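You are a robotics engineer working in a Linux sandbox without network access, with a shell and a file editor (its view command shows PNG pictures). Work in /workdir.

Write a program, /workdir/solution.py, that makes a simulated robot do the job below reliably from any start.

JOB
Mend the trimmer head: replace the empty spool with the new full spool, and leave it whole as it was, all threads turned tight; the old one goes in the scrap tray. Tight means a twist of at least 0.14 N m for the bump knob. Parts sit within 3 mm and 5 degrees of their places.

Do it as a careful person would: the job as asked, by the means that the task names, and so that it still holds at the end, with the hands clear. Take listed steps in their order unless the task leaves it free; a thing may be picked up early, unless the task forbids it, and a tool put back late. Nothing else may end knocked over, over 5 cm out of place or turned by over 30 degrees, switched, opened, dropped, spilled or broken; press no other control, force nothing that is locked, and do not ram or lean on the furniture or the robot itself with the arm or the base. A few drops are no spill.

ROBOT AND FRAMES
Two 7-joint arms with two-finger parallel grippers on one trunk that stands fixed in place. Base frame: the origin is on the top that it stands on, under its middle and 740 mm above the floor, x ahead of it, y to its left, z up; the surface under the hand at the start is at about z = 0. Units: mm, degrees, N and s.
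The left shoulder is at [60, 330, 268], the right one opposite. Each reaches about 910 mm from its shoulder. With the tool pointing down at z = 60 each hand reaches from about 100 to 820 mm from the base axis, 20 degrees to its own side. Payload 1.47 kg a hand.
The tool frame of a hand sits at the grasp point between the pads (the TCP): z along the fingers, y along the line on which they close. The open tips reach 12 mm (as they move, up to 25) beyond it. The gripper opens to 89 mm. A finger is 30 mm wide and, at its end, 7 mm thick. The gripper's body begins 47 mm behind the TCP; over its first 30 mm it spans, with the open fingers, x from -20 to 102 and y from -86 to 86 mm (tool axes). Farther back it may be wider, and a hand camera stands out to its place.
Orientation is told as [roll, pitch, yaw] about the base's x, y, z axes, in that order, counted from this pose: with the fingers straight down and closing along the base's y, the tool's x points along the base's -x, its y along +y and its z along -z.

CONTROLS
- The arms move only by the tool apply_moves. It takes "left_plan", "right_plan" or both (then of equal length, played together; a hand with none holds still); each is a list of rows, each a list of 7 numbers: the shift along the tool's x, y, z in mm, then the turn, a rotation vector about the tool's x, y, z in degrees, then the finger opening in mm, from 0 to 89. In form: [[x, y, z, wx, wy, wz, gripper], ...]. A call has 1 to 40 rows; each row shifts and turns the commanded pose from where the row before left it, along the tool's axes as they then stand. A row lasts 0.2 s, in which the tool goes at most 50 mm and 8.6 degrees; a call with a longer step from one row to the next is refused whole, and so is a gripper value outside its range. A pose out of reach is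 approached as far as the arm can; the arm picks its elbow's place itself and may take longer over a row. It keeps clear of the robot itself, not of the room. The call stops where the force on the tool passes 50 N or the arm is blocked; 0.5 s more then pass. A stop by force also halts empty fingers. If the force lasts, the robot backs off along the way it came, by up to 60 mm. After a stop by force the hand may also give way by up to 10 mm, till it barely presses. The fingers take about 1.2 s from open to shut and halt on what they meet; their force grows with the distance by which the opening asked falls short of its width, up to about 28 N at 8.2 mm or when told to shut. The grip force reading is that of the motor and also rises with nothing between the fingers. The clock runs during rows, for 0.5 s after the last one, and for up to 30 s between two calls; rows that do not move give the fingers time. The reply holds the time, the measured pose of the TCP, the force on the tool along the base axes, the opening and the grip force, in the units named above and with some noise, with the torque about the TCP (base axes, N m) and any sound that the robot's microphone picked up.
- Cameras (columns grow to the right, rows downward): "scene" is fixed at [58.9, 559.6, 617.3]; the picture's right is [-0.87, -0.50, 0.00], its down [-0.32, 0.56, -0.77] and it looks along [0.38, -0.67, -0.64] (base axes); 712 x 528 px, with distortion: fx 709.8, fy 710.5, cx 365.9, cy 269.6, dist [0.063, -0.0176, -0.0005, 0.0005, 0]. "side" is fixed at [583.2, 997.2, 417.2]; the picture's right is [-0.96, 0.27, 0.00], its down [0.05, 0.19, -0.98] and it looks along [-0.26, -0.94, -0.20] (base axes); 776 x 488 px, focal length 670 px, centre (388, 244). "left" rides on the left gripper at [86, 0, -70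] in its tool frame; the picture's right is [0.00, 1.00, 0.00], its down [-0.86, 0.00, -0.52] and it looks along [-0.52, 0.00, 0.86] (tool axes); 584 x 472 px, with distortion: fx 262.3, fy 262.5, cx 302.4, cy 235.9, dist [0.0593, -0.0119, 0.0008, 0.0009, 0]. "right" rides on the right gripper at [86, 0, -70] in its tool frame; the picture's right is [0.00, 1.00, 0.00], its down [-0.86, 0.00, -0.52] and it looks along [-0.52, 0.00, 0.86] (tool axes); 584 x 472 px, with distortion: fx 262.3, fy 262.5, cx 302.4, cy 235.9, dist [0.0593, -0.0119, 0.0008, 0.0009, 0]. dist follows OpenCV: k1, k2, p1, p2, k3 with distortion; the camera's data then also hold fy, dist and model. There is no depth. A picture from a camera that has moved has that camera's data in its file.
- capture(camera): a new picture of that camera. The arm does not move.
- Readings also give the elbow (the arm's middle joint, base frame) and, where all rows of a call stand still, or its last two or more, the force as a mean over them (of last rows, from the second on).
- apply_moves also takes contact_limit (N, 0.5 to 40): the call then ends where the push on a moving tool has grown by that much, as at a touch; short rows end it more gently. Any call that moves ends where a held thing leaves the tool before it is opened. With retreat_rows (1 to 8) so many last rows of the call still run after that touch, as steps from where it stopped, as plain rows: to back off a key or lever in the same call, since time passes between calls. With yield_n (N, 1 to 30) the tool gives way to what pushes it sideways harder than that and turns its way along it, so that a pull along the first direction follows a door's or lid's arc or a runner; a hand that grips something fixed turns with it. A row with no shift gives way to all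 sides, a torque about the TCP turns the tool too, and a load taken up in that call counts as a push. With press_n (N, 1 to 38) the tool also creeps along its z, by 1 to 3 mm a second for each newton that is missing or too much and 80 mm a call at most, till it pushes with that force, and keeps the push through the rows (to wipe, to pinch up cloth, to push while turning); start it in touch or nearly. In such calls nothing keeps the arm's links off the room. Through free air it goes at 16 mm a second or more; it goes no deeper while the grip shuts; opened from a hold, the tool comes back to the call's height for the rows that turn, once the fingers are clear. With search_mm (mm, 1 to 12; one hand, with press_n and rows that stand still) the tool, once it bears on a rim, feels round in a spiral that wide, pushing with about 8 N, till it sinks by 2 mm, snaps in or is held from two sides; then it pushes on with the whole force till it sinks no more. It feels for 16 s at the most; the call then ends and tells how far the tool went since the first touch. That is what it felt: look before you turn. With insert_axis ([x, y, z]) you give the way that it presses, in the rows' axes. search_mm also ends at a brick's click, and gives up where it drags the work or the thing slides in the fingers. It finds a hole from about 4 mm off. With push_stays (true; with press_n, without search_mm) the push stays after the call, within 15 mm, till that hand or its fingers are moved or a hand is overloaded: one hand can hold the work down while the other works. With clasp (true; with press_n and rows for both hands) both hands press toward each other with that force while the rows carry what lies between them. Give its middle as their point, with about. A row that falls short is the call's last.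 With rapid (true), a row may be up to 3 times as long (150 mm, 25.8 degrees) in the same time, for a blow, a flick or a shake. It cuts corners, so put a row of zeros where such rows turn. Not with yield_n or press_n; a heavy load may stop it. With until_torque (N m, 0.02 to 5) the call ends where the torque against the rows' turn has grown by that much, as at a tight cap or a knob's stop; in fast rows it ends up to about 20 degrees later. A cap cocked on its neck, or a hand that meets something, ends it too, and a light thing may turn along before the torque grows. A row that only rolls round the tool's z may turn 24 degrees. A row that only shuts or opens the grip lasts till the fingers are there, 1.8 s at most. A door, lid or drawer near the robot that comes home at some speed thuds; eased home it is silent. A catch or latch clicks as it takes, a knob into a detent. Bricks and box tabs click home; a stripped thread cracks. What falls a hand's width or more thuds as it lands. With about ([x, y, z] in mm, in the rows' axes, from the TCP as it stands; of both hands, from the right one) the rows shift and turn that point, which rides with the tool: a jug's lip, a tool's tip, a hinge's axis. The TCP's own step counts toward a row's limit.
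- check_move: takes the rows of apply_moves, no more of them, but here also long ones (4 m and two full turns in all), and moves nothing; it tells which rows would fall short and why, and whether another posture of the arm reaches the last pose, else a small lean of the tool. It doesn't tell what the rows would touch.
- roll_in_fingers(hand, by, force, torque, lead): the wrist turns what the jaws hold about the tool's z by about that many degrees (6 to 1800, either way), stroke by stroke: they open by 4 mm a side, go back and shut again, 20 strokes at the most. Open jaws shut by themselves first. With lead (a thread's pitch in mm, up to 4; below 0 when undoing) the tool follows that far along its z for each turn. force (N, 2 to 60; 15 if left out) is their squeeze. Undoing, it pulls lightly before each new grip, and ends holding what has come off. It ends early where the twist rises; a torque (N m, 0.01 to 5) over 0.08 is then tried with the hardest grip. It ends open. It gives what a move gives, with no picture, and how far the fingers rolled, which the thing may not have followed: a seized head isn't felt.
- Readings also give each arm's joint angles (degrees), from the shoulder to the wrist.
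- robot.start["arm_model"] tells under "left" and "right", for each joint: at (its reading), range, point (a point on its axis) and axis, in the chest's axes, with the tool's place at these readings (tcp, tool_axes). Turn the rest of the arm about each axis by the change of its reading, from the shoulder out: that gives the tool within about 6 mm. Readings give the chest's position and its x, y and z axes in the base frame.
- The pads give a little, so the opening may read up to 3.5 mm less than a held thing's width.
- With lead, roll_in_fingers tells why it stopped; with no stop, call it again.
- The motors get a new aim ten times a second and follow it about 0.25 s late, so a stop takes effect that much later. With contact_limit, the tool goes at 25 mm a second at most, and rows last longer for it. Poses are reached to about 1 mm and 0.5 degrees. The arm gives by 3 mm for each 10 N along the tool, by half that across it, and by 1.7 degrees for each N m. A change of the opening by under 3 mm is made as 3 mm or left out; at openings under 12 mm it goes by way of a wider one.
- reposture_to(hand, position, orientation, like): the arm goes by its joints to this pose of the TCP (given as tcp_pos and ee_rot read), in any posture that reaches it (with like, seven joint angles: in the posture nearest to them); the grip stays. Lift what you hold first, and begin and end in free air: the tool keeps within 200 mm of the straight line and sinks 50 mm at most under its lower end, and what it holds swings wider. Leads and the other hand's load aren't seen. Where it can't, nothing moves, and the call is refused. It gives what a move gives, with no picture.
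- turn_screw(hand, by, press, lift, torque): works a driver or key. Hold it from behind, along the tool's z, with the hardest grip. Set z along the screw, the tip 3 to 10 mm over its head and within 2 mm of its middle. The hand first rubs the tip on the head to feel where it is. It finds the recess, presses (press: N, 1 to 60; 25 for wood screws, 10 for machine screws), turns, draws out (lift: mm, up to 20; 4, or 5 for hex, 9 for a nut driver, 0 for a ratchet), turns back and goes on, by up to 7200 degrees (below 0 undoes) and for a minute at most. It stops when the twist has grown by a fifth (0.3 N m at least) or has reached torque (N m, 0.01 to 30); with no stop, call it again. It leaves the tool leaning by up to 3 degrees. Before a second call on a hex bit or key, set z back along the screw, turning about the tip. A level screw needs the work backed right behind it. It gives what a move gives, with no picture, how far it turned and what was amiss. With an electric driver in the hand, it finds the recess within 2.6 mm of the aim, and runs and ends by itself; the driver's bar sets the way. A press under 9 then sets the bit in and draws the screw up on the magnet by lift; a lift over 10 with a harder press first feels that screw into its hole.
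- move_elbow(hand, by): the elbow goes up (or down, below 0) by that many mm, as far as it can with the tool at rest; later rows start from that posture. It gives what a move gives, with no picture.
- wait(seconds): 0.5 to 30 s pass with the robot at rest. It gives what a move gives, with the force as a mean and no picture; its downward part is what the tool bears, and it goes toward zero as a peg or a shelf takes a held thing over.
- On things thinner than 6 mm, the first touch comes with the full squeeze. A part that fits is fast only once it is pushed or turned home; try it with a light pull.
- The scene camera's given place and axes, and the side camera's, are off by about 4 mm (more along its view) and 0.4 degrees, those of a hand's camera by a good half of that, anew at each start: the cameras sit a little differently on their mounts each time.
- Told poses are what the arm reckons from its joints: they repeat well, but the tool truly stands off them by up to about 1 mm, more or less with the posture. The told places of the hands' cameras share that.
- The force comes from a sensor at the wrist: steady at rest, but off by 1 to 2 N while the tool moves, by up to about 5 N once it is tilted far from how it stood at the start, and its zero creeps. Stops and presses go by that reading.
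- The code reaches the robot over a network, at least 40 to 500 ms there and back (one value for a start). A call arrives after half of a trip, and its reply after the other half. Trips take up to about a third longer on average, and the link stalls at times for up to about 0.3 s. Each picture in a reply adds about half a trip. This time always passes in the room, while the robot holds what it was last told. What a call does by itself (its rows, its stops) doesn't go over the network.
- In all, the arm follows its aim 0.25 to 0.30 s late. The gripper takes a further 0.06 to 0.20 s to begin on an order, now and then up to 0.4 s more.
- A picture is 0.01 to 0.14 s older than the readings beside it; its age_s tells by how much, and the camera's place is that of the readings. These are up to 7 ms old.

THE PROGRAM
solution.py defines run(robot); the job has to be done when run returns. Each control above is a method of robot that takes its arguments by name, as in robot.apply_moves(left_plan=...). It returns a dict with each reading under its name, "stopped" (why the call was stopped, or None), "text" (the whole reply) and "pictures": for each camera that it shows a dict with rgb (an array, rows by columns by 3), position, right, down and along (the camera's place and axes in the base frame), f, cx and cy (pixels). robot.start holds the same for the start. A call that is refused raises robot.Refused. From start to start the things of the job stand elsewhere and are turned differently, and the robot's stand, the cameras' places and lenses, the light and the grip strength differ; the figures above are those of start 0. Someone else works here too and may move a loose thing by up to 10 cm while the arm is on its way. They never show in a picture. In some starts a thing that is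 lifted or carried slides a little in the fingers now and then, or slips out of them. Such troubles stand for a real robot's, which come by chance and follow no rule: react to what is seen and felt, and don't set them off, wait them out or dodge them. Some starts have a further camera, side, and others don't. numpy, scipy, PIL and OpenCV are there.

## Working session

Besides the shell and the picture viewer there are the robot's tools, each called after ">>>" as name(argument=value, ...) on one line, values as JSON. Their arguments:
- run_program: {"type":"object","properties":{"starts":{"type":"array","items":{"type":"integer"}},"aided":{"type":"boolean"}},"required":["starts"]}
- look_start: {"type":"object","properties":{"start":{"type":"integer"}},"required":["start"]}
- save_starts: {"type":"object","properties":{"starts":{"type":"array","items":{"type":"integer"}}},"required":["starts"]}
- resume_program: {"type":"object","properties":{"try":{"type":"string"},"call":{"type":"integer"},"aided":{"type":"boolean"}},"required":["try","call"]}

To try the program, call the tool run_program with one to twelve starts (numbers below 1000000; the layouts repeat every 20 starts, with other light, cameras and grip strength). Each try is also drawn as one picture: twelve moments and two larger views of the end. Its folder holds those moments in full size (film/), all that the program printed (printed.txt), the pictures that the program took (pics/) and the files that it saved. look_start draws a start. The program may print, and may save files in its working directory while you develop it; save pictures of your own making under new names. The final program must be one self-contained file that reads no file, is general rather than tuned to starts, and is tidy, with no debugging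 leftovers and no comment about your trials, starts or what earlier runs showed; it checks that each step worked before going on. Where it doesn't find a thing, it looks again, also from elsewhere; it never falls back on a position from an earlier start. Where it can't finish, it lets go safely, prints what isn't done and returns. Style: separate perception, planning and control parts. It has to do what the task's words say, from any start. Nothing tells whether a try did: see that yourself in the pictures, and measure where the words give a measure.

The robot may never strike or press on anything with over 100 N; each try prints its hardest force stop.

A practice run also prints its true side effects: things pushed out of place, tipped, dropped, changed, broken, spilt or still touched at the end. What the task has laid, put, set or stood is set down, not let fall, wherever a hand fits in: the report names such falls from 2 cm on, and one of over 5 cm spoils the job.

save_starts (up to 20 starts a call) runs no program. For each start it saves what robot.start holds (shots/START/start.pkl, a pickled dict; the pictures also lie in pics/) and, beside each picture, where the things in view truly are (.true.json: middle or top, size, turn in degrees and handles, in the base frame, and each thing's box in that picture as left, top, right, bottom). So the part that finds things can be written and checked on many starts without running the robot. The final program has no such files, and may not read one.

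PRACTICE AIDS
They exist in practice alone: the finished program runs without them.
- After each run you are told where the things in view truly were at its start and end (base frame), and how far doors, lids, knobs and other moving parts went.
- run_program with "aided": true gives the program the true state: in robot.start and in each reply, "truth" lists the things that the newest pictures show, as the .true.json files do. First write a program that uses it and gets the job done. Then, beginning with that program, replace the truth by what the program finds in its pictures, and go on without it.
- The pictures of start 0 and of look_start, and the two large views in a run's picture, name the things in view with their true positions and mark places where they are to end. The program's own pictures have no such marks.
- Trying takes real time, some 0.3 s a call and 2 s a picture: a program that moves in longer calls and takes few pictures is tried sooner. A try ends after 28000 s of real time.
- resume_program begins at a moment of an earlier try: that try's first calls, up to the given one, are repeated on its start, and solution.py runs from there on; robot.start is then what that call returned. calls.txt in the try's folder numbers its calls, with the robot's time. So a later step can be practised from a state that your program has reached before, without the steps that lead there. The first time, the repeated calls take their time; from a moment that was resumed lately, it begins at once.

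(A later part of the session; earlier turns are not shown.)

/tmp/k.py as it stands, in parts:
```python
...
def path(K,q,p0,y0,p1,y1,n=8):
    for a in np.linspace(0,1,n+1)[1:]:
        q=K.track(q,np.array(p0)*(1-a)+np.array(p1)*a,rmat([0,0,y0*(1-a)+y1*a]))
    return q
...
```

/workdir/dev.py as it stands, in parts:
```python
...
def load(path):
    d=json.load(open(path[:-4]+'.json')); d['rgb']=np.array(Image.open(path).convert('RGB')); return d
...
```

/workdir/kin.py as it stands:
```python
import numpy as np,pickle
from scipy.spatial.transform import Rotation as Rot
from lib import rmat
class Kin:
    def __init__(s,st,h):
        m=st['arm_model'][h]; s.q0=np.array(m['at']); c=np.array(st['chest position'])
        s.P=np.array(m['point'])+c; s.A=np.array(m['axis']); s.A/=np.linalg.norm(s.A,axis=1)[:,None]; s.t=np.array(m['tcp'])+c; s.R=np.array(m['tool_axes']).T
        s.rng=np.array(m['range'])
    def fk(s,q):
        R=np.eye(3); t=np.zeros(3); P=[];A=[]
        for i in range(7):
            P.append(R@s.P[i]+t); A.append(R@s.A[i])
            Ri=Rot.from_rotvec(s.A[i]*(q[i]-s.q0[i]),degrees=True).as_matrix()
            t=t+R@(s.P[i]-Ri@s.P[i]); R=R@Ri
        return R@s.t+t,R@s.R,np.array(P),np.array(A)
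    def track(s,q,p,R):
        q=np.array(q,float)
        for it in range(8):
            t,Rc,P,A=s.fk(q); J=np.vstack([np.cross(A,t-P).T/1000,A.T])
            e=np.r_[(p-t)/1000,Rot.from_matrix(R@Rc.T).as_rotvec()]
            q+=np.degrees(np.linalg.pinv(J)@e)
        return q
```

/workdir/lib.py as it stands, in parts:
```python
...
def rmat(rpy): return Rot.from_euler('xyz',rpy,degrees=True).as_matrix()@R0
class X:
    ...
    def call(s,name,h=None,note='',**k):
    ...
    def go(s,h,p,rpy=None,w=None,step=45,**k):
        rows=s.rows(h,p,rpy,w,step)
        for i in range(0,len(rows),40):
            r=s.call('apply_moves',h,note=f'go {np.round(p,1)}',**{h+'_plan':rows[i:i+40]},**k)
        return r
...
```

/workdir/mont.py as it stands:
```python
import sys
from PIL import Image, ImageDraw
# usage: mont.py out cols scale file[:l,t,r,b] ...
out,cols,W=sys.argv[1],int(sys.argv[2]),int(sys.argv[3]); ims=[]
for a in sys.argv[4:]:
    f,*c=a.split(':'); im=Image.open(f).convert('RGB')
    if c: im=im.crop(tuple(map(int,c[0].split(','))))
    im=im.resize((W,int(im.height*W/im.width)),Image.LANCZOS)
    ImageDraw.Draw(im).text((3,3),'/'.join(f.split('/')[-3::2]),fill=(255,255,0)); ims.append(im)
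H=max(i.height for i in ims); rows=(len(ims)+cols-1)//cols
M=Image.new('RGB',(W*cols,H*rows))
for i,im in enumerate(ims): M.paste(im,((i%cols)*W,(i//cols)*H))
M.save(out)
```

View /workdir/v/re2.png

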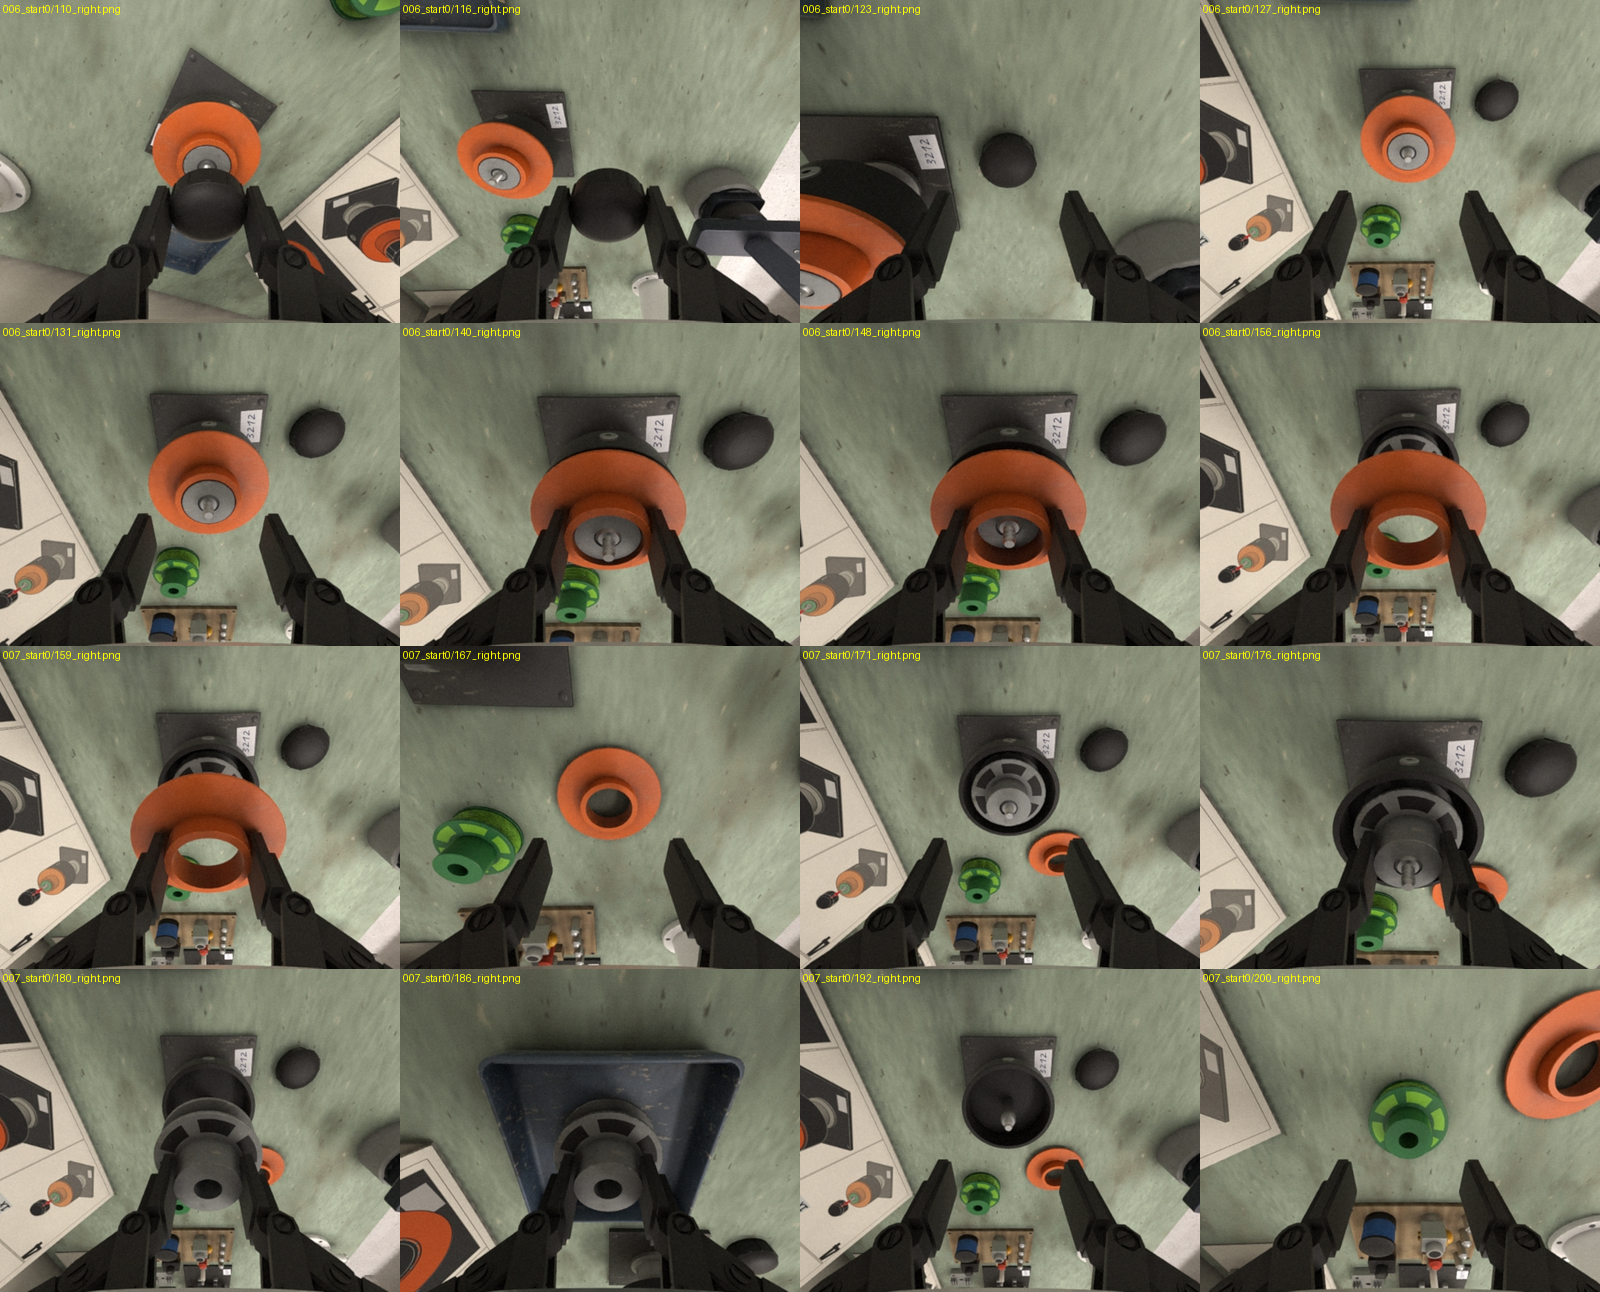

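```bash
cd /workdir && python3 mont.py v/re3.png 5 340 $(for i in $(seq 0 19); do echo shots/$i/pics/000_scene.png; done); python3 - <<'E'
import pickle,json,numpy as np
for i in range(20):
    s=pickle.load(open(f'shots/{i}/start.pkl','rb'))
    th={}
    for c in ('scene','left','right','side'):
        try:
            for t in json.load(open(f'shots/{i}/pics/000_{c}.true.json'))['things']: th[t['name']]=t
        except FileNotFoundError: pass
    print(i,'L',s['left_tcp_pos'],s['left_ee_rot'][2],'R',s['right_tcp_pos'],s['right_ee_rot'],s['right_joint angles'],'head',th['bump knob']['centre'][:2],'sp',th['full spool']['centre'][:2], 'lf',th['trimmer head leaflet']['centre'][:2])
print(s.keys())
E
```

```text
0 L [462.0, 29.8, 390.4] 0.0 R [429.5, -326.6, 301.2] [0.1, 0.1, 0.0] [-53.1, -30.9, 42.5, 125.0, 20.7, 79.6, 161.1] head [308.0, -100.0] sp [361.0, 102.0] lf [604.0, -84.0]
1 L [317.1, 43.4, 404.3] 0.0 R [397.7, -237.6, 324.7] [0.0, -0.1, 0.1] [20.0, -25.2, -3.7, 125.3, -1.7, 79.8, -163.1] head [258.0, -50.0] sp [210.0, 136.0] lf [538.0, -92.0]
2 L [462.1, -24.8, 356.4] 0.0 R [363.9, -501.9, 374.2] [0.0, 0.0, 0.0] [-59.2, -26.7, 22.0, 116.2, 9.7, 88.7, 140.4] head [208.0, -150.0] sp [169.0, 30.0] lf [412.0, -28.0]
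3 L [374.7, 113.6, 335.2] 0.0 R [409.3, -215.4, 306.1] [0.1, 0.0, -0.1] [27.9, -21.9, -8.2, 125.5, -3.1, 76.2, -158.9] head [258.0, -50.0] sp [179.0, 184.0] lf [516.0, -128.0]
4 L [384.1, 77.3, 305.3] 0.0 R [381.0, -262.7, 309.5] [0.0, 0.0, 0.1] [17.3, -29.7, -4.2, 131.2, -2.1, 78.5, -166.1] head [208.0, -50.0] sp [294.0, 171.0] lf [482.0, -124.0]
5 L [462.7, -3.3, 308.5] 0.0 R [465.8, -429.5, 310.0] [0.0, 0.0, 0.0] [-64.9, -17.6, 44.4, 115.8, 12.6, 77.2, 155.3] head [308.0, -100.0] sp [353.0, 66.0] lf [586.0, -49.0]
6 L [380.8, 89.9, 385.2] 0.1 R [362.8, -287.5, 391.7] [-0.1, 0.1, 0.1] [-54.4, -45.3, 36.0, 117.1, 25.1, 101.0, 157.7] head [258.0, -50.0] sp [182.0, 94.0] lf [540.0, -156.0]
7 L [462.2, -12.0, 362.6] 0.0 R [477.6, -458.9, 342.2] [0.0, 0.0, 0.0] [-61.3, -10.9, 39.7, 107.0, 7.0, 81.5, 156.9] head [308.0, -150.0] sp [291.0, 81.0] lf [609.0, -234.0]
8 L [385.6, 68.0, 299.6] 0.0 R [371.7, -275.6, 336.0] [0.1, 0.0, 0.0] [-46.7, -44.1, 37.4, 126.6, 25.1, 90.9, 162.4] head [258.0, -50.0] sp [293.0, 113.0] lf [536.0, -160.0]
9 L [461.7, 33.9, 344.4] 0.0 R [393.3, -244.0, 345.8] [-0.1, 0.0, 0.0] [20.6, -26.0, -4.7, 122.4, -2.1, 83.6, -163.4] head [308.0, -50.0] sp [166.0, 28.0] lf [566.0, -142.0]
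10 L [317.0, 49.0, 401.9] 0.0 R [330.2, -210.3, 382.3] [0.0, 0.0, 0.1] [17.9, -34.1, 3.9, 122.1, 2.2, 91.9, -158.8] head [308.0, -50.0] sp [272.0, 94.0] lf [603.0, -101.0]
11 L [318.5, 34.7, 404.4] 0.0 R [314.0, -233.9, 390.2] [0.0, 0.0, 0.0] [36.2, -38.9, -9.4, 123.2, -5.9, 95.3, -151.7] head [308.0, -100.0] sp [207.0, 102.0] lf [587.0, -129.0]
12 L [462.2, 30.7, 360.1] 0.0 R [354.9, -295.9, 366.4] [0.1, 0.0, 0.2] [32.3, -36.7, -17.1, 124.8, -10.0, 90.6, -161.9] head [258.0, -100.0] sp [86.0, 112.0] lf [531.0, -178.0]
13 L [391.4, -5.9, 388.9] 0.0 R [323.8, -424.4, 373.9] [0.0, 0.0, 0.0] [-53.3, -41.1, 20.7, 125.0, 13.5, 94.2, 143.5] head [308.0, -150.0] sp [273.0, 77.0] lf [603.0, -173.0]
14 L [386.5, 59.9, 300.0] 0.0 R [393.6, -243.7, 295.8] [0.1, 0.0, -0.1] [19.3, -26.3, -3.9, 130.9, -1.8, 75.4, -163.7] head [258.0, -50.0] sp [174.0, 155.0] lf [529.0, 6.0]
15 L [461.6, 30.2, 381.0] 0.0 R [365.1, -418.7, 337.9] [0.0, -0.1, 0.0] [-51.6, -35.8, 25.1, 127.2, 14.4, 85.9, 148.2] head [208.0, -100.0] sp [251.0, 90.0] lf [494.0, -153.0]
16 L [386.6, 63.3, 309.5] 0.1 R [355.7, -295.5, 386.1] [-0.1, 0.0, 0.1] [-51.6, -45.5, 33.7, 119.5, 23.6, 99.8, 157.7] head [258.0, -50.0] sp [366.0, -6.0] lf [547.0, 20.0]
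17 L [379.3, 97.9, 399.6] 0.0 R [428.0, -358.2, 338.9] [0.0, 0.0, 0.0] [-59.5, -31.1, 41.6, 118.9, 20.1, 85.6, 156.1] head [258.0, -50.0] sp [301.0, 81.0] lf [509.0, 16.0]
18 L [386.0, 66.3, 297.4] 0.0 R [362.4, -287.2, 326.4] [0.1, 0.1, 0.1] [-50.0, -47.8, 37.6, 129.6, 26.9, 91.5, 158.0] head [258.0, -50.0] sp [234.0, 145.0] lf [528.0, 70.0]
19 L [318.9, 30.4, 404.3] 0.0 R [440.4, -330.6, 303.6] [0.0, 0.0, 0.0] [-55.0, -28.7, 44.1, 122.9, 19.9, 79.2, 161.6] head [308.0, -50.0] sp [170.0, 58.0] lf [599.0, -29.0]
dict_keys(['stopped', 'text', 'clock', 'left_tcp_pos', 'left_ee_rot', 'left_force', 'left_ft_torque', 'left_width', 'left_grip_force', 'left_joint angles', 'left_elbow', 'right_tcp_pos', 'right_ee_rot', 'right_force', 'right_ft_torque', 'right_width', 'right_grip_force', 'right_joint angles', 'right_elbow', 'chest position', 'chest axes', 'pictures', 'arm_model'])
```

View /workdir/v/re3.png

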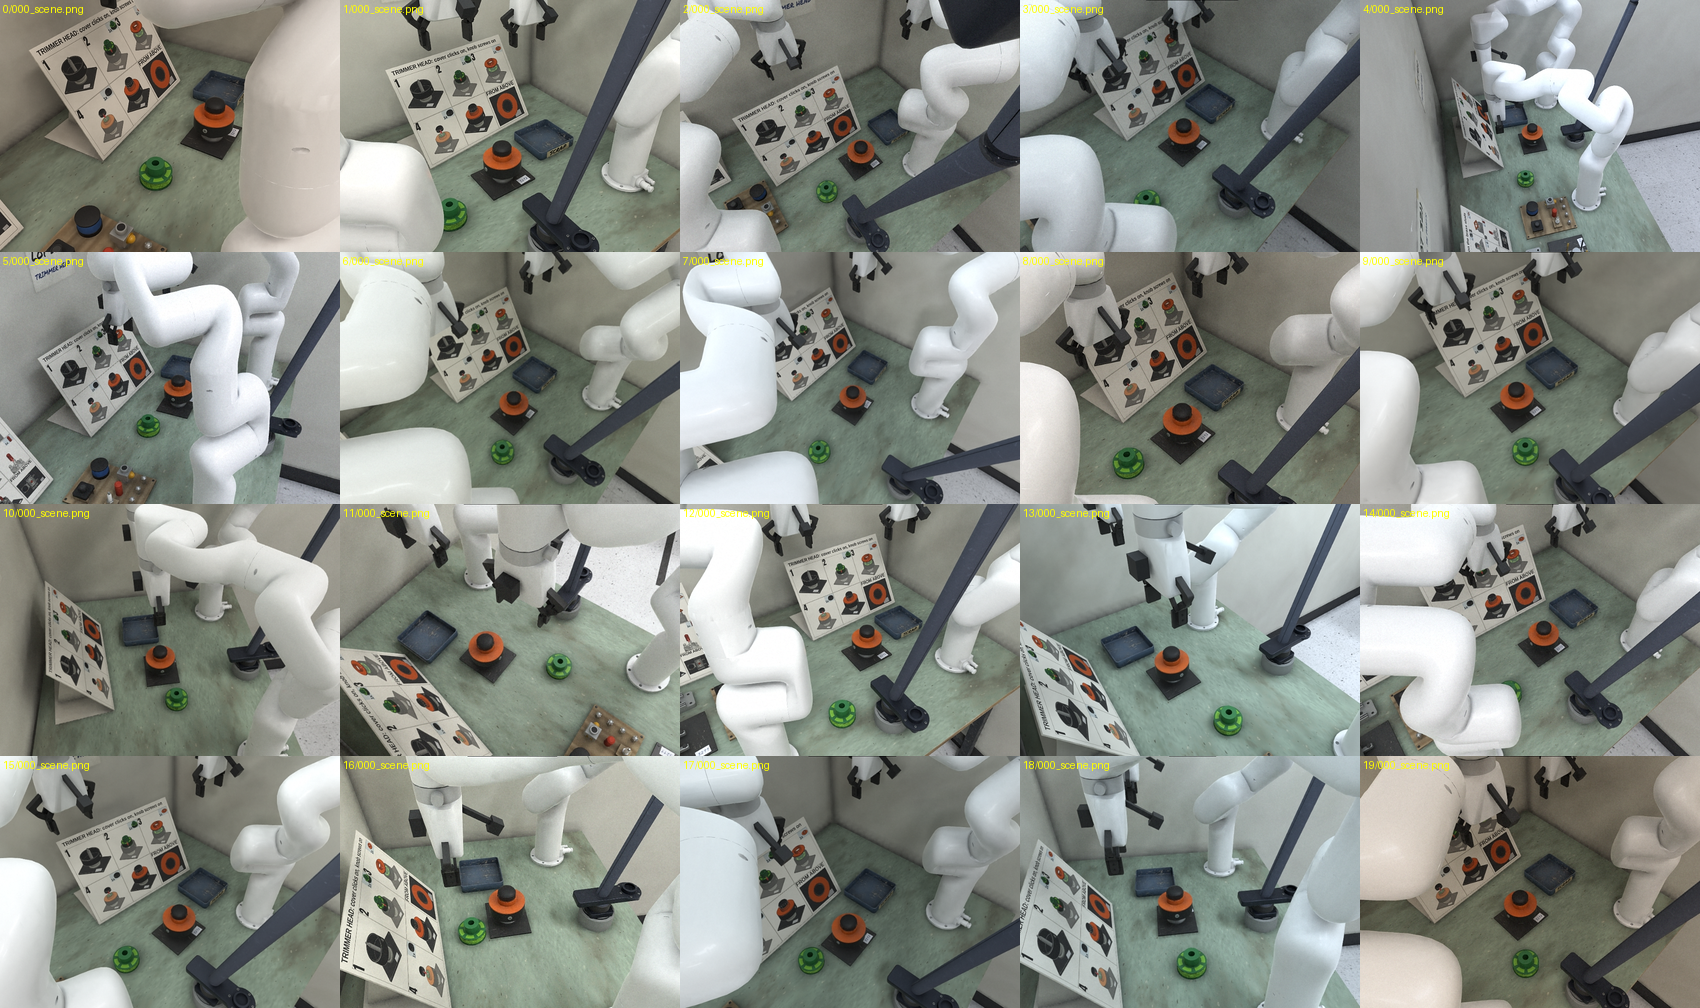

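```bash
cd /workdir && cat > t1.py <<'E'
import pickle,json,numpy as np
from kin import *
np.set_printoptions(precision=0,suppress=True,linewidth=200)
heads={}
for i in range(20):
    s=pickle.load(open(f'shots/{i}/start.pkl','rb'))
    k=Kin(s,'right')
    if i==0: print(k.rng); print(k.fk(np.array([-15,-46,27,124,19,98,8.]))[2])
    th={}
    for c in ('scene','left','right','side'):
        try:
            for t in json.load(open(f'shots/{i}/pics/000_{c}.true.json'))['things']: th[t['name']]=t
        except FileNotFoundError: pass
    hy=th['bump knob']['centre'][1]
    q0=np.array(s['right_joint angles']); q1=k.track([-15,-46,27,124,19,98,8.],np.array([290,-180,380.]),rmat([0,0,180]))
    out=[]
    for u in np.linspace(0,1,21):
        t,R,P,A=k.fk(q0+(q1-q0)*u)
        cam=t+R@np.array([110,0,-70])
        out.append([P[3,1],P[4,1],P[5,1],t[1],cam[1],t[2],t[0],np.degrees(np.arccos(-R[2,2]))])
    out=np.array(out)
    print(i,'wall',hy-450,'start',out[0,:5],'min',out.min(0)[:6],'maxx',out.max(0)[6:],)
E
python3 t1.py
```

```text
[[-175.  175.]
 [-116.  118.]
 [-175.  175.]
 [  -3.  181.]
 [-175.  175.]
 [ -95.  178.]
 [-175.  175.]]
[[  60. -330.  268.]
 [  60. -330.  268.]
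 [-144. -275.  472.]
 [-106. -261.  505.]
 [ 217. -193.  627.]
 [ 217. -193.  627.]
 [ 292. -184.  530.]]
0 wall -550.0 start [-215. -302. -302. -326. -327.] min [-262. -302. -302. -326. -361.  301.] maxx [430.  nan]
1 wall -500.0 start [-360. -260. -260. -238. -238.] min [-360. -260. -260. -238. -238.  325.] maxx [398.  nan]
2 wall -600.0 start [-244. -453. -453. -502. -502.] min [-262. -453. -453. -502. -502.  374.] maxx [378.  nan]
3 wall -500.0 start [-365. -243. -243. -216. -216.] min [-365. -249. -249. -216. -216.  306.] maxx [410.  nan]
4 wall -500.0 start [-363. -281. -281. -262. -262.] min [-363. -281. -281. -262. -262.  309.] maxx [381.  nan]
5 wall -550.0 start [-266. -398. -398. -429. -429.] min [-266. -398. -398. -429. -430.  310.] maxx [466.  nan]
6 wall -500.0 start [-167. -258. -258. -287. -287.] min [-262. -258. -258. -287. -343.  380.] maxx [363.  nan]
7 wall -600.0 start [-300. -429. -429. -459. -459.] min [-300. -429. -429. -459. -459.  342.] maxx [477.  nan]
8 wall -500.0 start [-182. -253. -253. -276. -276.] min [-262. -253. -253. -276. -335.  336.] maxx [372.  nan]
9 wall -500.0 start [-363. -266. -266. -244. -244.] min [-363. -266. -266. -244. -244.  346.] maxx [393.  nan]
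10 wall -500.0 start [-364. -238. -238. -211. -211.] min [-364. -238. -238. -211. -211.  380.] maxx [330.  nan]
11 wall -550.0 start [-422. -270. -270. -234. -234.] min [-422. -270. -270. -234. -234.  380.] maxx [314.  nan]
12 wall -550.0 start [-415. -321. -321. -296. -297.] min [-415. -321. -321. -296. -297.  366.] maxx [355.  nan]
13 wall -600.0 start [-194. -379. -379. -424. -424.] min [-262. -379. -379. -424. -439.  374.] maxx [337.  nan]
14 wall -500.0 start [-361. -265. -265. -244. -244.] min [-361. -265. -265. -244. -244.  295.] maxx [393.  nan]
15 wall -550.0 start [-212. -378. -378. -419. -419.] min [-262. -378. -378. -419. -431.  338.] maxx [367.  nan]
16 wall -500.0 start [-172. -266. -266. -296. -296.] min [-262. -266. -266. -296. -349.  380.] maxx [355.  nan]
17 wall -500.0 start [-211. -327. -327. -358. -358.] min [-262. -327. -327. -358. -379.  339.] maxx [428.  nan]
18 wall -500.0 start [-164. -259. -259. -287. -288.] min [-262. -259. -259. -287. -342.  326.] maxx [362.  nan]
19 wall -500.0 start [-221. -307. -307. -331. -331.] min [-262. -307. -307. -331. -362.  304.] maxx [441.  nan]/workdir/t1.py:20: RuntimeWarning: invalid value encountered in arccos
  out.append([P[3,1],P[4,1],P[5,1],t[1],cam[1],t[2],t[0],np.degrees(np.arccos(-R[2,2]))])
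```

```bash
cd /workdir && cat > t2.py <<'E'
import pickle,json,numpy as np
from kin import *
np.set_printoptions(precision=0,suppress=True,linewidth=200)
for i in range(20):
    s=pickle.load(open(f'shots/{i}/start.pkl','rb'))
    k=Kin(s,'left')
    q=np.array(s['left_joint angles']); p0=np.array(s['left_tcp_pos']); p1=np.array([300,520,400.])
    Q=[];E=[]
    for u in np.linspace(0,1,15):
        q=k.track(q,p0+(p1-p0)*u,rmat([0,0,0])); Q.append(q); E.append(k.fk(q)[2][3])
    print(i,Q[0],Q[-1],'margin',(np.minimum(np.array(Q)-k.rng[:,0],k.rng[:,1]-np.array(Q))).min(0),E[0],E[-1])
E
python3 t2.py
```

```text
0 [  22.    7.   16.   83.   -2.   91. -142.] [   3.  -36.  -26.  117.  -15.   97. -200.] margin [153.  79. 149.  61. 160.  81. -25.] [132. 285. 553.] [-75. 360. 532.]
1 [  40.  -16.    6.  105.    2.   92. -134.] [  29.  -47.  -37.  115.  -27.  104. -185.] margin [135.  68. 138.  58. 148.  74. -10.] [ 32. 346. 564.] [-87. 448. 498.]
2 [  33.   13.   10.   80.   -2.   87. -137.] [  13.  -40.  -31.  116.  -19.   99. -195.] margin [142.  76. 144.  59. 156.  79. -20.] [151. 260. 543.] [-82. 389. 523.]
3 [  51.  -19.  -13.  118.   -4.   81. -141.] [  36.  -51.  -39.  114.  -31.  107. -181.] margin [124.  65. 136.  54. 144.  71.  -6.] [ 38. 376. 561.] [-84. 476. 484.]
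4 [  47.  -13.   -8.  118.   -2.   75. -140.] [  31.  -48.  -38.  115.  -28.  105. -184.] margin [128.  68. 137.  52. 147.  73.  -9.] [ 54. 347. 565.] [-87. 456. 494.]
5 [  33.    9.    8.   93.   -1.   78. -140.] [  13.  -40.  -31.  116.  -19.   99. -195.] margin [142.  76. 144.  56. 156.  79. -20.] [137. 273. 550.] [-83. 390. 522.]
6 [  48.  -14.   -9.  106.   -2.   88. -141.] [  34.  -50.  -38.  115.  -29.  106. -182.] margin [127.  66. 137.  59. 146.  72.  -7.] [ 51. 352. 565.] [-86. 466. 489.]
7 [  33.   11.    8.   82.   -2.   88. -139.] [  13.  -40.  -31.  116.  -20.   99. -195.] margin [142.  76. 144.  60. 155.  79. -20.] [145. 265. 546.] [-83. 392. 522.]
8 [  46.  -12.   -7.  118.   -1.   74. -140.] [  30.  -48.  -38.  115.  -28.  104. -185.] margin [129.  68. 137.  52. 147.  74. -10.] [ 58. 341. 565.] [-87. 453. 496.]
9 [  31.    4.    5.   93.   -0.   83. -143.] [  13.  -40.  -31.  116.  -20.   99. -195.] margin [144.  76. 144.  59. 155.  79. -20.] [120. 288. 556.] [-83. 391. 522.]
10 [  42.  -17.    5.  106.    1.   91. -134.] [  31.  -48.  -38.  115.  -28.  104. -184.] margin [133.  67. 137.  58. 147.  74.  -9.] [ 30. 351. 563.] [-87. 455. 495.]
11 [  40.  -15.    8.  103.    2.   92. -133.] [  28.  -47.  -37.  115.  -27.  103. -186.] margin [135.  68. 138.  58. 148.  75. -11.] [ 36. 341. 565.] [-87. 445. 500.]
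12 [  26.    5.   11.   89.   -1.   86. -143.] [   8.  -38.  -29.  116.  -17.   98. -198.] margin [149.  78. 146.  60. 158.  80. -23.] [125. 287. 555.] [-79. 374. 527.]
13 [  39.    0.    7.   90.   -0.   90. -135.] [  22.  -44.  -35.  116.  -24.  101. -190.] margin [136.  72. 140.  59. 151.  77. -15.] [ 97. 292. 561.] [-87. 423. 509.]
14 [  33.  -11.    6.  117.    1.   74. -141.] [  18.  -42.  -34.  116.  -22.  100. -192.] margin [142.  73. 141.  52. 153.  78. -17.] [ 54. 328. 566.] [-86. 409. 515.]
15 [  22.    6.   16.   85.   -2.   89. -142.] [   3.  -37.  -26.  117.  -15.   97. -200.] margin [153.  79. 149.  61. 160.  81. -25.] [129. 286. 554.] [-75. 361. 531.]
16 [  37.  -11.    2.  115.    0.   76. -141.] [  22.  -43.  -35.  116.  -24.  101. -190.] margin [138.  71. 140.  53. 151.  77. -15.] [ 54. 332. 566.] [-87. 421. 510.]
17 [  48.  -15.  -10.  104.   -2.   91. -142.] [  34.  -50.  -39.  115.  -30.  106. -182.] margin [127.  66. 136.  61. 145.  72.  -7.] [ 50. 354. 564.] [-85. 468. 488.]
18 [  36.  -12.    3.  118.    1.   74. -142.] [  21.  -43.  -34.  116.  -23.  101. -190.] margin [139.  72. 141.  51. 152.  77. -15.] [ 53. 332. 566.] [-87. 418. 512.]
19 [  39.  -14.    8.  103.    2.   91. -133.] [  28.  -46.  -37.  115.  -27.  103. -186.] margin [136.  69. 138.  58. 148.  75. -11.] [ 38. 338. 565.] [-87. 444. 500.]
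```

```bash
cd /workdir && cat > solution.py <<'E'
import sys,time; sys.path.insert(0,'/workdir')
from lib import *
def run(robot):
    t0=time.time()
    x=X(robot); T={}
    def upd(r):
        for t in r.get('truth',[]): T[t['name']]=t
    def cap():
        r=robot.capture(camera='right'); upd(r); return r
    upd(robot.start)
    x.go('left',[330,520,400],[0,0,70])
    r=x.call('reposture_to','right',hand='right',position=[290,-180,380],orientation=[0,0,180],like=[-15,-46,27,124,19,98,8])
    print(r['right_joint angles'],r['right_elbow'])
    if r['stopped']: return
    cap()
    x.go('right',[290,20,360],[0,0,180]); cap()
    h=np.array(T['bump knob']['centre'][:2])
    x.go('right',[*h,300],[0,0,180]); cap()
    for z,yaw in ((200,270),(200,180),(200,90),(160,90),(160,180)):
        x.go('right',[*h,z],[0,0,yaw]); cap()
        print(x.last['right_joint angles'],x.last['right_elbow'])
    s=np.array(T['full spool']['centre'][:2])
    x.go('right',[*h,200],[0,0,180])
    x.go('right',[*s,200],[0,0,180]); cap()
    print(x.last['right_joint angles'],x.last['right_elbow'])
    for yaw in (120,180,240):
        rows=x.rows('right',[*s,57],[0,0,yaw])
        print(yaw,robot.check_move(right_plan=rows)['text'][:200])
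    print({k:v['centre'] for k,v in T.items()},'real',time.time()-t0)
E
```

```text
(no output)
```

>>> run_program(starts=[32,22,23,36], aided=true)

```text
start 32: the program crashed; ended at 29 s after 23 calls; force stops 0; side effects: none; picture: runs/015_start32/film.png
truly, at the start (base frame, mm): full spool middle [86.0, 112.0, 26.0], turned 140.0 degrees; spool cover middle [258.0, -100.0, 81.0], turned -90.0 degrees; bump knob middle [258.0, -100.0, 108.0], turned -90.0 degrees; scrap top [318.0, -300.0, 4.0], turned -90.0 degrees; trimmer head leaflet middle [531.0, -178.0, 133.0], turned -87.0 degrees; scrap tray middle [318.0, -300.0, 16.0], turned -90.0 degrees
truly, at the end (base frame, mm): full spool middle [86.0, 112.0, 26.0], turned 140.0 degrees; spool cover middle [258.0, -100.0, 81.0], turned -90.0 degrees; bump knob middle [258.0, -100.0, 108.0], turned -90.0 degrees; scrap top [318.0, -300.0, 4.0], turned -90.0 degrees; cap nut middle [222.0, 271.0, 20.0], turned -90.0 degrees; cap nut middle [222.0, 307.0, 20.0], turned -90.0 degrees; air filter pod middle [354.0, 285.0, 28.0], turned -90.0 degrees; cylinder barrel middle [393.0, 625.0, 27.0], turned -180.0 degrees; engine leaflet middle [566.0, 560.0, 133.0], turned -90.0 degrees; finned head middle [393.0, 485.0, 12.0], turned 0.0 degrees; reed block middle [354.0, 367.0, 28.0], turned -90.0 degrees; head gasket middle [354.0, 721.0, 19.0], turned -90.0 degrees
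ture_to t=7.6 [290.2, -180.0, 379.8] [0.1, 0.2, -179.9] F [0.0, -0.1, -0.1] T [0.03, 0.0, 0.0] w 88.8 g 0.0 
[-15.4, -46.5, 27.7, 123.9, 19.8, 98.4, 7.4] [-108.0, -258.0, 503.0]
go [290  20 360] t=9.5 [290.2, 20.5, 361.1] [0.0, -0.3, 180.0] F [0.3, -0.4, -0.1] T [0.05, 0.03, 0.0] w 88.8 g 0.1 
go [ 258. -100.  300.] t=11.1 [257.9, -100.2, 299.1] [-0.3, 0.1, 180.0] F [0.1, -0.2, -0.2] T [0.04, 0.01, 0.0] w 88.8 g 0.0 
go [ 258. -100.  200.] t=14.4 [257.6, -100.1, 199.2] [-0.3, -0.2, -90.0] F [0.1, -0.2, 0.1] T [0.03, 0.01, 0.0] w 88.8 g 0.1 
[12.9, -37.5, 32.7, 149.7, 21.2, 65.1, -59.5] [-85.9, -334.0, 527.0]
go [ 258. -100.  200.] t=17.7 [257.6, -100.3, 200.5] [0.1, 0.2, 179.8] F [0.3, -0.1, 0.0] T [0.01, 0.05, 0.01] w 88.8 g 0.1 
[-6.1, -48.7, 47.4, 148.4, 35.2, 72.7, 17.9] [-132.1, -271.0, 488.1]
go [ 258. -100.  200.] t=20.9 [257.9, -100.3, 200.5] [-0.3, 0.0, 90.3] F [0.0, 0.0, -0.1] T [0.01, 0.0, 0.01] w 88.8 g 0.1 
[-22.5, -65.3, 55.5, 146.4, 48.6, 86.1, 94.4] [-158.1, -193.0, 417.1]
go [ 258. -100.  160.] t=22.0 [257.6, -100.0, 160.6] [0.6, 0.0, 89.7] F [0.0, -0.3, 0.0] T [0.05, 0.0, 0.0] w 88.8 g 0.0 
[-23.1, -65.3, 61.7, 150.0, 54.0, 82.1, 93.6] [-157.1, -186.9, 412.9]
go [ 258. -100.  160.] t=25.2 [257.2, -100.1, 159.8] [0.0, 0.3, -179.9] F [-0.2, -0.4, -0.1] T [0.08, 0.0, 0.01] w 88.8 g 0.1 
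[-8.6, -48.6, 54.2, 152.7, 41.2, 66.9, 15.1] [-131.1, -257.8, 484.9]
go [ 258. -100.  200.] t=26.3 [258.3, -100.3, 200.7] [0.0, 0.3, 180.0] F [0.2, -0.7, -0.1] T [0.11, 0.03, 0.0] w 88.8 g 0.0 
go [ 86. 112. 200.] t=28.5 [89.1, 109.5, 200.7] [0.0, -0.2, 179.8] F [0.0, 0.0, -0.1] T [0.0, -0.01, 0.0] w 88.8 g 0.0 
    TXT ['right hand out of reach, approached as far as the arm can: row 7 (row 7: the arm would meet the other arm; short by 4.0 mm and 0.0 degrees)']
[-9.6, -51.5, 76.8, 121.8, 50.9, 80.0, 47.8] [-149.9, -241.9, 459.8]
120 every row is in reach
180 every row is in reach
240 right hand would fall short: row 1, 2, 3, 4, 5, 6, 7, 8 (row 1: the arm would meet the other arm; short by 16.0 mm and 7.0 degrees; another posture of the arm reaches the last pose)
Traceback (most recent call last):
  File "solution.py", line 29, in run
    print({k:v['centre'] for k,v in T.items()},'real',time.time()-t0)
             ~^^^^^^^^^^
KeyError: 'centre'

start 22: the program crashed; ended at 28 s after 23 calls; force stops 0; side effects: none; picture: runs/015_start22/film.png
truly, at the start (base frame, mm): full spool middle [169.0, 30.0, 26.0], turned 129.0 degrees; spool cover middle [208.0, -150.0, 81.0], turned -90.0 degrees; bump knob middle [208.0, -150.0, 108.0], turned -90.0 degrees; scrap top [268.0, -350.0, 4.0], turned -90.0 degrees; trimmer head leaflet middle [412.0, -28.0, 133.0], turned -85.0 degrees; scrap tray middle [268.0, -350.0, 16.0], turned -90.0 degrees; air filter pod middle [304.0, 235.0, 28.0], turned -90.0 degrees
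truly, at the end (base frame, mm): full spool middle [169.0, 30.0, 26.0], turned 129.0 degrees; spool cover middle [208.0, -150.0, 81.0], turned -90.0 degrees; bump knob middle [208.0, -150.0, 108.0], turned -90.0 degrees; scrap top [268.0, -350.0, 4.0], turned -90.0 degrees; cap nut middle [172.0, 221.0, 20.0], turned -90.0 degrees; carburetor middle [222.0, 229.0, 32.0], turned -90.0 degrees; trimmer head leaflet middle [412.0, -28.0, 133.0], turned -85.0 degrees; cap nut middle [172.0, 257.0, 20.0], turned -90.0 degrees; air filter pod middle [304.0, 235.0, 28.0], turned -90.0 degrees; plug cap middle [220.0, 277.0, 30.0], turned -90.0 degrees; cap nut middle [172.0, 293.0, 20.0], turned -90.0 degrees; small spark plug middle [220.0, 321.0, 39.0], turned -90.0 degrees; cap nut middle [172.0, 329.0, 20.0], turned -90.0 degrees; reed block middle [304.0, 317.0, 28.0], turned -90.0 degrees; engine leaflet middle [517.0, 510.0, 133.0], turned -90.0 degrees; finned head middle [343.0, 435.0, 12.0], turned 0.0 degrees
go [330 520 400] t=4.0 [330.7, 519.6, 400.5] [0.2, 0.0, 70.0] F [0.1, -0.1, 0.1] T [0.01, 0.02, -0.01] w 88.8 g 0.1 
reposture_to t=7.5 [289.4, -179.8, 380.4] [0.0, 0.2, 179.9] F [-0.1, -0.1, -0.1] T [0.02, -0.01, 0.0] w 88.8 g 0.0 
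[-12.7, -45.7, 26.4, 124.0, 18.6, 97.8, 9.2] [-107.0, -268.9, 506.2]
go [290  20 360] t=9.2 [290.1, 20.3, 359.5] [0.1, -0.4, -179.8] F [-0.3, -0.2, 0.0] T [0.03, -0.04, 0.01] w 88.8 g 0.0 
go [ 208. -150.  300.] t=11.0 [207.8, -150.2, 299.1] [-0.5, 0.1, 179.9] F [0.0, -0.2, -0.3] T [0.03, 0.01, 0.0] w 88.8 g 0.1 
go [ 208. -150.  200.] t=14.1 [208.4, -150.2, 199.9] [0.1, -0.6, -90.2] F [0.0, 0.0, 0.1] T [0.0, 0.01, 0.01] w 88.8 g 0.1 
[27.7, -52.5, 20.0, 160.1, 16.1, 71.7, -54.9] [-127.0, -408.0, 486.0]
go [ 208. -150.  200.] t=17.3 [208.2, -150.4, 199.7] [-0.1, 0.1, -179.8] F [-0.1, 0.0, 0.0] T [0.01, -0.02, 0.01] w 88.8 g 0.1 
[5.9, -62.6, 36.2, 158.9, 32.3, 79.9, 18.1] [-182.0, -324.1, 441.0]
go [ 208. -150.  200.] t=20.4 [208.3, -150.2, 199.8] [0.1, -0.3, 89.8] F [-0.2, 0.0, -0.1] T [0.01, -0.02, 0.0] w 88.8 g 0.2 
[-15.1, -78.8, 46.4, 156.3, 45.8, 95.5, 92.1] [-201.2, -220.2, 360.2]
go [ 208. -150.  160.] t=21.4 [208.2, -150.5, 160.4] [0.0, 0.2, 90.1] F [-0.1, 0.4, -0.1] T [-0.07, -0.01, 0.0] w 88.8 g 0.1 
[-12.5, -79.5, 52.9, 161.2, 51.5, 91.1, 92.3] [-206.9, -228.1, 352.1]
go [ 208. -150.  160.] t=24.5 [208.4, -150.6, 160.4] [0.0, 0.0, -179.9] F [0.4, -0.7, 0.3] T [0.09, 0.05, 0.01] w 88.8 g 0.1 
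[3.6, -63.3, 43.6, 163.5, 39.5, 75.8, 15.1] [-186.9, -309.0, 432.9]
go [ 208. -150.  200.] t=25.5 [207.6, -149.9, 199.6] [-0.2, 0.1, -180.0] F [0.1, -0.1, -0.2] T [0.02, 0.03, 0.0] w 88.8 g 0.0 
go [169.  30. 200.] t=27.1 [168.5, 30.6, 198.5] [0.3, -0.1, -180.0] F [0.2, -0.1, 0.2] T [0.01, 0.03, 0.0] w 88.8 g 0.1 
[-7.5, -50.9, 66.4, 134.4, 46.6, 77.5, 34.7] [-146.0, -254.9, 469.1]
120 every row is in reach
180 every row is in reach
240 every row is in reach
Traceback (most recent call last):
  File "solution.py", line 29, in run
    print({k:v['centre'] for k,v in T.items()},'real',time.time()-t0)
             ~^^^^^^^^^^
KeyError: 'centre'

start 23: the program crashed; ended at 31 s after 23 calls; force stops 0; side effects: none; picture: runs/015_start23/film.png
truly, at the start (base frame, mm): full spool middle [179.0, 184.0, 26.0], turned 63.0 degrees; spool cover middle [258.0, -50.0, 81.0], turned -90.0 degrees; bump knob middle [258.0, -50.0, 108.0], turned -90.0 degrees; scrap top [318.0, -250.0, 4.0], turned -90.0 degrees; trimmer head leaflet middle [516.0, -128.0, 133.0], turned -88.0 degrees; scrap tray middle [318.0, -250.0, 16.0], turned -90.0 degrees
truly, at the end (base frame, mm): full spool middle [179.0, 184.0, 26.0], turned 63.0 degrees; spool cover middle [258.0, -50.0, 81.0], turned -90.0 degrees; bump knob middle [258.0, -50.0, 108.0], turned -90.0 degrees; scrap top [318.0, -250.0, 4.0], turned -90.0 degrees; cap nut middle [222.0, 321.0, 20.0], turned -90.0 degrees; carburetor middle [272.0, 329.0, 32.0], turned -90.0 degrees; cap nut middle [222.0, 357.0, 20.0], turned -90.0 degrees; plug cap middle [270.0, 377.0, 30.0], turned -90.0 degrees; cap nut middle [222.0, 393.0, 20.0], turned -90.0 degrees; air filter pod middle [354.0,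 335.0, 28.0], turned -90.0 degrees; small spark plug middle [270.0, 421.0, 39.0], turned -90.0 degrees; cap nut middle [222.0, 429.0, 20.0], turned -90.0 degrees; reed block middle [354.0, 417.0, 28.0], turned -90.0 degrees; finned head middle [393.0, 535.0, 12.0], turned 0.0 degrees; engine leaflet middle [566.0, 610.0, 133.0], turned -90.0 degrees
go [330 520 400] t=3.7 [331.0, 519.8, 400.8] [-0.1, 0.0, 69.9] F [0.0, -0.1, -0.2] T [0.02, 0.0, 0.01] w 88.8 g 0.1 
reposture_to t=7.6 [289.7, -179.9, 380.0] [-0.1, 0.2, -180.0] F [0.1, -0.1, -0.1] T [0.04, 0.02, -0.01] w 88.8 g 0.1 
[-12.5, -45.6, 26.2, 124.1, 18.6, 97.7, 9.1] [-107.0, -269.1, 507.0]
go [290  20 360] t=9.7 [290.1, 19.8, 360.1] [0.2, -0.5, 179.9] F [0.2, -0.1, 0.1] T [0.01, 0.02, 0.02] w 88.8 g 0.0 
go [258. -50. 300.] t=11.4 [258.6, -50.3, 298.8] [-0.1, 0.4, 179.9] F [-0.1, -0.3, 0.1] T [0.05, 0.0, 0.0] w 88.8 g 0.0 
go [258. -50. 200.] t=15.0 [257.9, -49.0, 201.2] [0.2, 0.1, -89.6] F [0.3, -0.1, 0.2] T [0.03, 0.05, -0.01] w 88.8 g 0.0 
[12.7, -29.7, 38.5, 143.4, 20.4, 62.1, -52.9] [-53.9, -322.1, 543.0]
go [258. -50. 200.] t=18.5 [257.4, -50.7, 199.9] [-0.1, -0.3, 179.6] F [-0.1, -0.1, 0.2] T [0.01, -0.01, 0.01] w 88.8 g 0.1 
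[-7.0, -41.1, 53.7, 142.1, 34.7, 69.4, 25.3] [-103.2, -267.0, 509.0]
go [258. -50. 200.] t=22.0 [258.6, -49.6, 199.0] [-0.2, 0.1, 90.1] F [0.2, 0.2, 0.2] T [-0.04, 0.04, 0.0] w 88.8 g 0.0 
[-21.9, -58.1, 61.3, 140.0, 48.6, 81.6, 102.7] [-140.9, -199.0, 444.3]
go [258. -50. 160.] t=23.4 [257.9, -49.5, 160.2] [0.0, 0.2, 90.3] F [0.1, -0.3, 0.0] T [0.04, 0.03, 0.01] w 88.8 g 0.1 
[-22.6, -58.1, 67.0, 143.6, 53.2, 76.9, 101.3] [-141.2, -193.9, 440.0]
go [258. -50. 160.] t=26.9 [257.7, -50.3, 160.6] [0.1, -0.2, 179.8] F [-0.1, -0.1, 0.1] T [0.01, 0.0, 0.0] w 88.8 g 0.0 
[-10.6, -40.4, 60.7, 145.6, 39.2, 63.5, 23.1] [-99.1, -253.9, 508.0]
go [258. -50. 200.] t=28.2 [258.4, -50.0, 200.0] [-0.3, 0.3, -179.9] F [0.2, -0.3, 0.2] T [0.05, 0.05, 0.0] w 88.8 g 0.2 
go [179. 184. 200.] t=30.2 [178.5, 184.6, 200.3] [0.4, -0.5, 180.0] F [0.0, -0.1, 0.5] T [0.03, 0.0, 0.01] w 88.8 g 0.2 
[-39.8, -40.1, 99.6, 102.9, 41.5, 74.6, 49.0] [-57.1, -165.1, 486.0]
120 every row is in reach
180 every row is in reach
240 every row is in reach
Traceback (most recent call last):
  File "solution.py", line 29, in run
    print({k:v['centre'] for k,v in T.items()},'real',time.time()-t0)
             ~^^^^^^^^^^
KeyError: 'centre'

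start 36: the program crashed; ended at 32 s after 23 calls; force stops 0; side effects: none; picture: runs/015_start36/film.png
truly, at the start (base frame, mm): full spool middle [366.0, -6.0, 26.0], turned -95.0 degrees; spool cover middle [258.0, -50.0, 81.0], turned -90.0 degrees; bump knob middle [258.0, -50.0, 108.0], turned -90.0 degrees; scrap top [318.0, -250.0, 4.0], turned -90.0 degrees; trimmer head leaflet middle [547.0, 20.0, 133.0], turned -83.0 degrees; scrap tray middle [318.0, -250.0, 16.0], turned -90.0 degrees; air filter pod middle [354.0, 335.0, 28.0], turned -90.0 degrees; carburetor middle [272.0, 329.0, 32.0], turned -90.0 degrees
truly, at the end (base frame, mm): full spool middle [366.0, -6.0, 26.0], turned -95.0 degrees; spool cover middle [258.0, -50.0, 81.0], turned -90.0 degrees; bump knob middle [258.0, -50.0, 108.0], turned -90.0 degrees; scrap top [318.0, -250.0, 4.0], turned -90.0 degrees; trimmer head leaflet middle [547.0, 20.0, 133.0], turned -83.0 degrees; scrap tray middle [318.0, -250.0, 16.0], turned -90.0 degrees; air filter pod middle [354.0, 335.0, 28.0], turned -90.0 degrees; carburetor middle [272.0, 329.0, 32.0], turned -90.0 degrees; reed block middle [354.0, 417.0, 28.0], turned -90.0 degrees; cap nut middle [222.0, 321.0, 20.0], turned -90.0 degrees; engine leaflet middle [567.0, 610.0, 133.0], turned -90.0 degrees; cap nut middle [222.0, 357.0, 20.0], turned -90.0 degrees
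go [330 520 400] t=3.7 [330.6, 519.7, 400.0] [0.3, 0.0, 70.0] F [-0.1, -0.2, 0.1] T [0.02, -0.02, 0.0] w 88.8 g 0.1 
reposture_to t=7.6 [289.7, -180.0, 380.2] [0.1, 0.2, -179.8] F [0.0, -0.1, 0.2] T [0.01, 0.0, 0.01] w 88.8 g 0.1 
[-12.4, -45.5, 26.2, 124.1, 18.5, 97.7, 9.0] [-107.1, -268.9, 506.9]
go [290  20 360] t=9.8 [290.7, 20.5, 360.8] [0.1, -0.3, 179.7] F [-0.1, -0.2, 0.3] T [0.04, -0.02, 0.0] w 88.8 g 0.0 
go [258. -50. 300.] t=11.7 [258.0, -50.9, 298.6] [-0.3, -0.1, -179.8] F [-0.1, -0.3, 0.3] T [0.05, -0.03, 0.0] w 88.8 g 0.1 
go [258. -50. 200.] t=15.3 [259.3, -49.7, 199.9] [0.1, -0.2, -90.0] F [-0.2, -0.1, 0.0] T [0.02, -0.03, 0.01] w 88.8 g 0.0 
[11.8, -29.5, 39.1, 143.2, 20.3, 62.1, -52.7] [-53.0, -320.0, 542.9]
go [258. -50. 200.] t=18.9 [257.7, -49.6, 200.5] [0.1, 0.2, 179.9] F [-0.1, -0.1, 0.1] T [0.02, -0.01, 0.01] w 88.8 g 0.1 
[-6.5, -40.9, 53.6, 142.1, 34.1, 68.9, 25.6] [-103.1, -269.0, 510.1]
go [258. -50. 200.] t=22.5 [257.7, -50.0, 200.2] [-0.2, -0.1, 89.8] F [-0.4, 0.0, 0.3] T [0.0, -0.06, 0.01] w 88.8 g 0.0 
[-22.0, -58.7, 61.0, 140.1, 49.0, 82.2, 102.7] [-143.0, -198.8, 442.1]
go [258. -50. 160.] t=23.9 [257.8, -50.1, 160.5] [0.2, 0.0, 90.0] F [-0.1, 0.2, 0.2] T [-0.02, 0.0, 0.0] w 88.8 g 0.1 
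[-22.5, -57.7, 66.8, 143.7, 53.0, 76.7, 101.5] [-139.9, -195.0, 441.9]
go [258. -50. 160.] t=27.6 [257.8, -49.7, 160.0] [-0.2, -0.3, -179.5] F [0.0, 0.0, 0.1] T [0.01, -0.01, 0.01] w 88.8 g 0.0 
[-10.3, -40.0, 60.4, 145.8, 39.2, 63.2, 22.5] [-97.9, -255.1, 509.0]
go [258. -50. 200.] t=29.0 [258.0, -50.7, 200.6] [0.1, 0.2, 179.8] F [0.1, 0.3, 0.3] T [-0.05, 0.0, 0.01] w 88.8 g 0.1 
go [366.  -6. 200.] t=30.4 [366.0, -6.2, 200.0] [0.3, -0.1, 179.8] F [-0.3, -0.2, 0.2] T [0.03, -0.07, 0.01] w 88.8 g 0.1 
[-40.2, -21.7, 80.6, 123.6, 24.1, 62.6, 28.0] [16.9, -226.2, 543.0]
120 every row is in reach
180 every row is in reach
240 every row is in reach
Traceback (most recent call last):
  File "solution.py", line 29, in run
    print({k:v['centre'] for k,v in T.items()},'real',time.time()-t0)
             ~^^^^^^^^^^
KeyError: 'centre'
```

```bash
cd /workdir && for s in 32 22 23 36; do ls -l --time-style=full-iso runs/015_start$s/pics/*right.png | awk '{print $7,$9}' | sed -n '1p;2p;$p'; done; python3 mont.py v/a.png 4 420 $(for s in 32 22 23 36; do ls runs/015_start$s/pics/*right.png | sed -n '2p;3p;6p;10p'; done); ls runs/015_start32/pics | head -8
```

```text
00:00:00.000000000 runs/015_start32/pics/000_right.png
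00:00:00.000000000 runs/015_start32/pics/004_right.png
00:00:00.000000000 runs/015_start32/pics/024_right.png
00:00:00.000000000 runs/015_start22/pics/000_right.png
00:00:00.000000000 runs/015_start22/pics/004_right.png
00:00:00.000000000 runs/015_start22/pics/024_right.png
00:00:00.000000000 runs/015_start23/pics/000_right.png
00:00:00.000000000 runs/015_start23/pics/004_right.png
00:00:00.000000000 runs/015_start23/pics/024_right.png
00:00:00.000000000 runs/015_start36/pics/000_right.png
00:00:00.000000000 runs/015_start36/pics/004_right.png
00:00:00.000000000 runs/015_start36/pics/024_right.png
000_left.json
000_left.png
000_right.json
000_right.png
000_scene.json
000_scene.png
000_side.json
000_side.png
```

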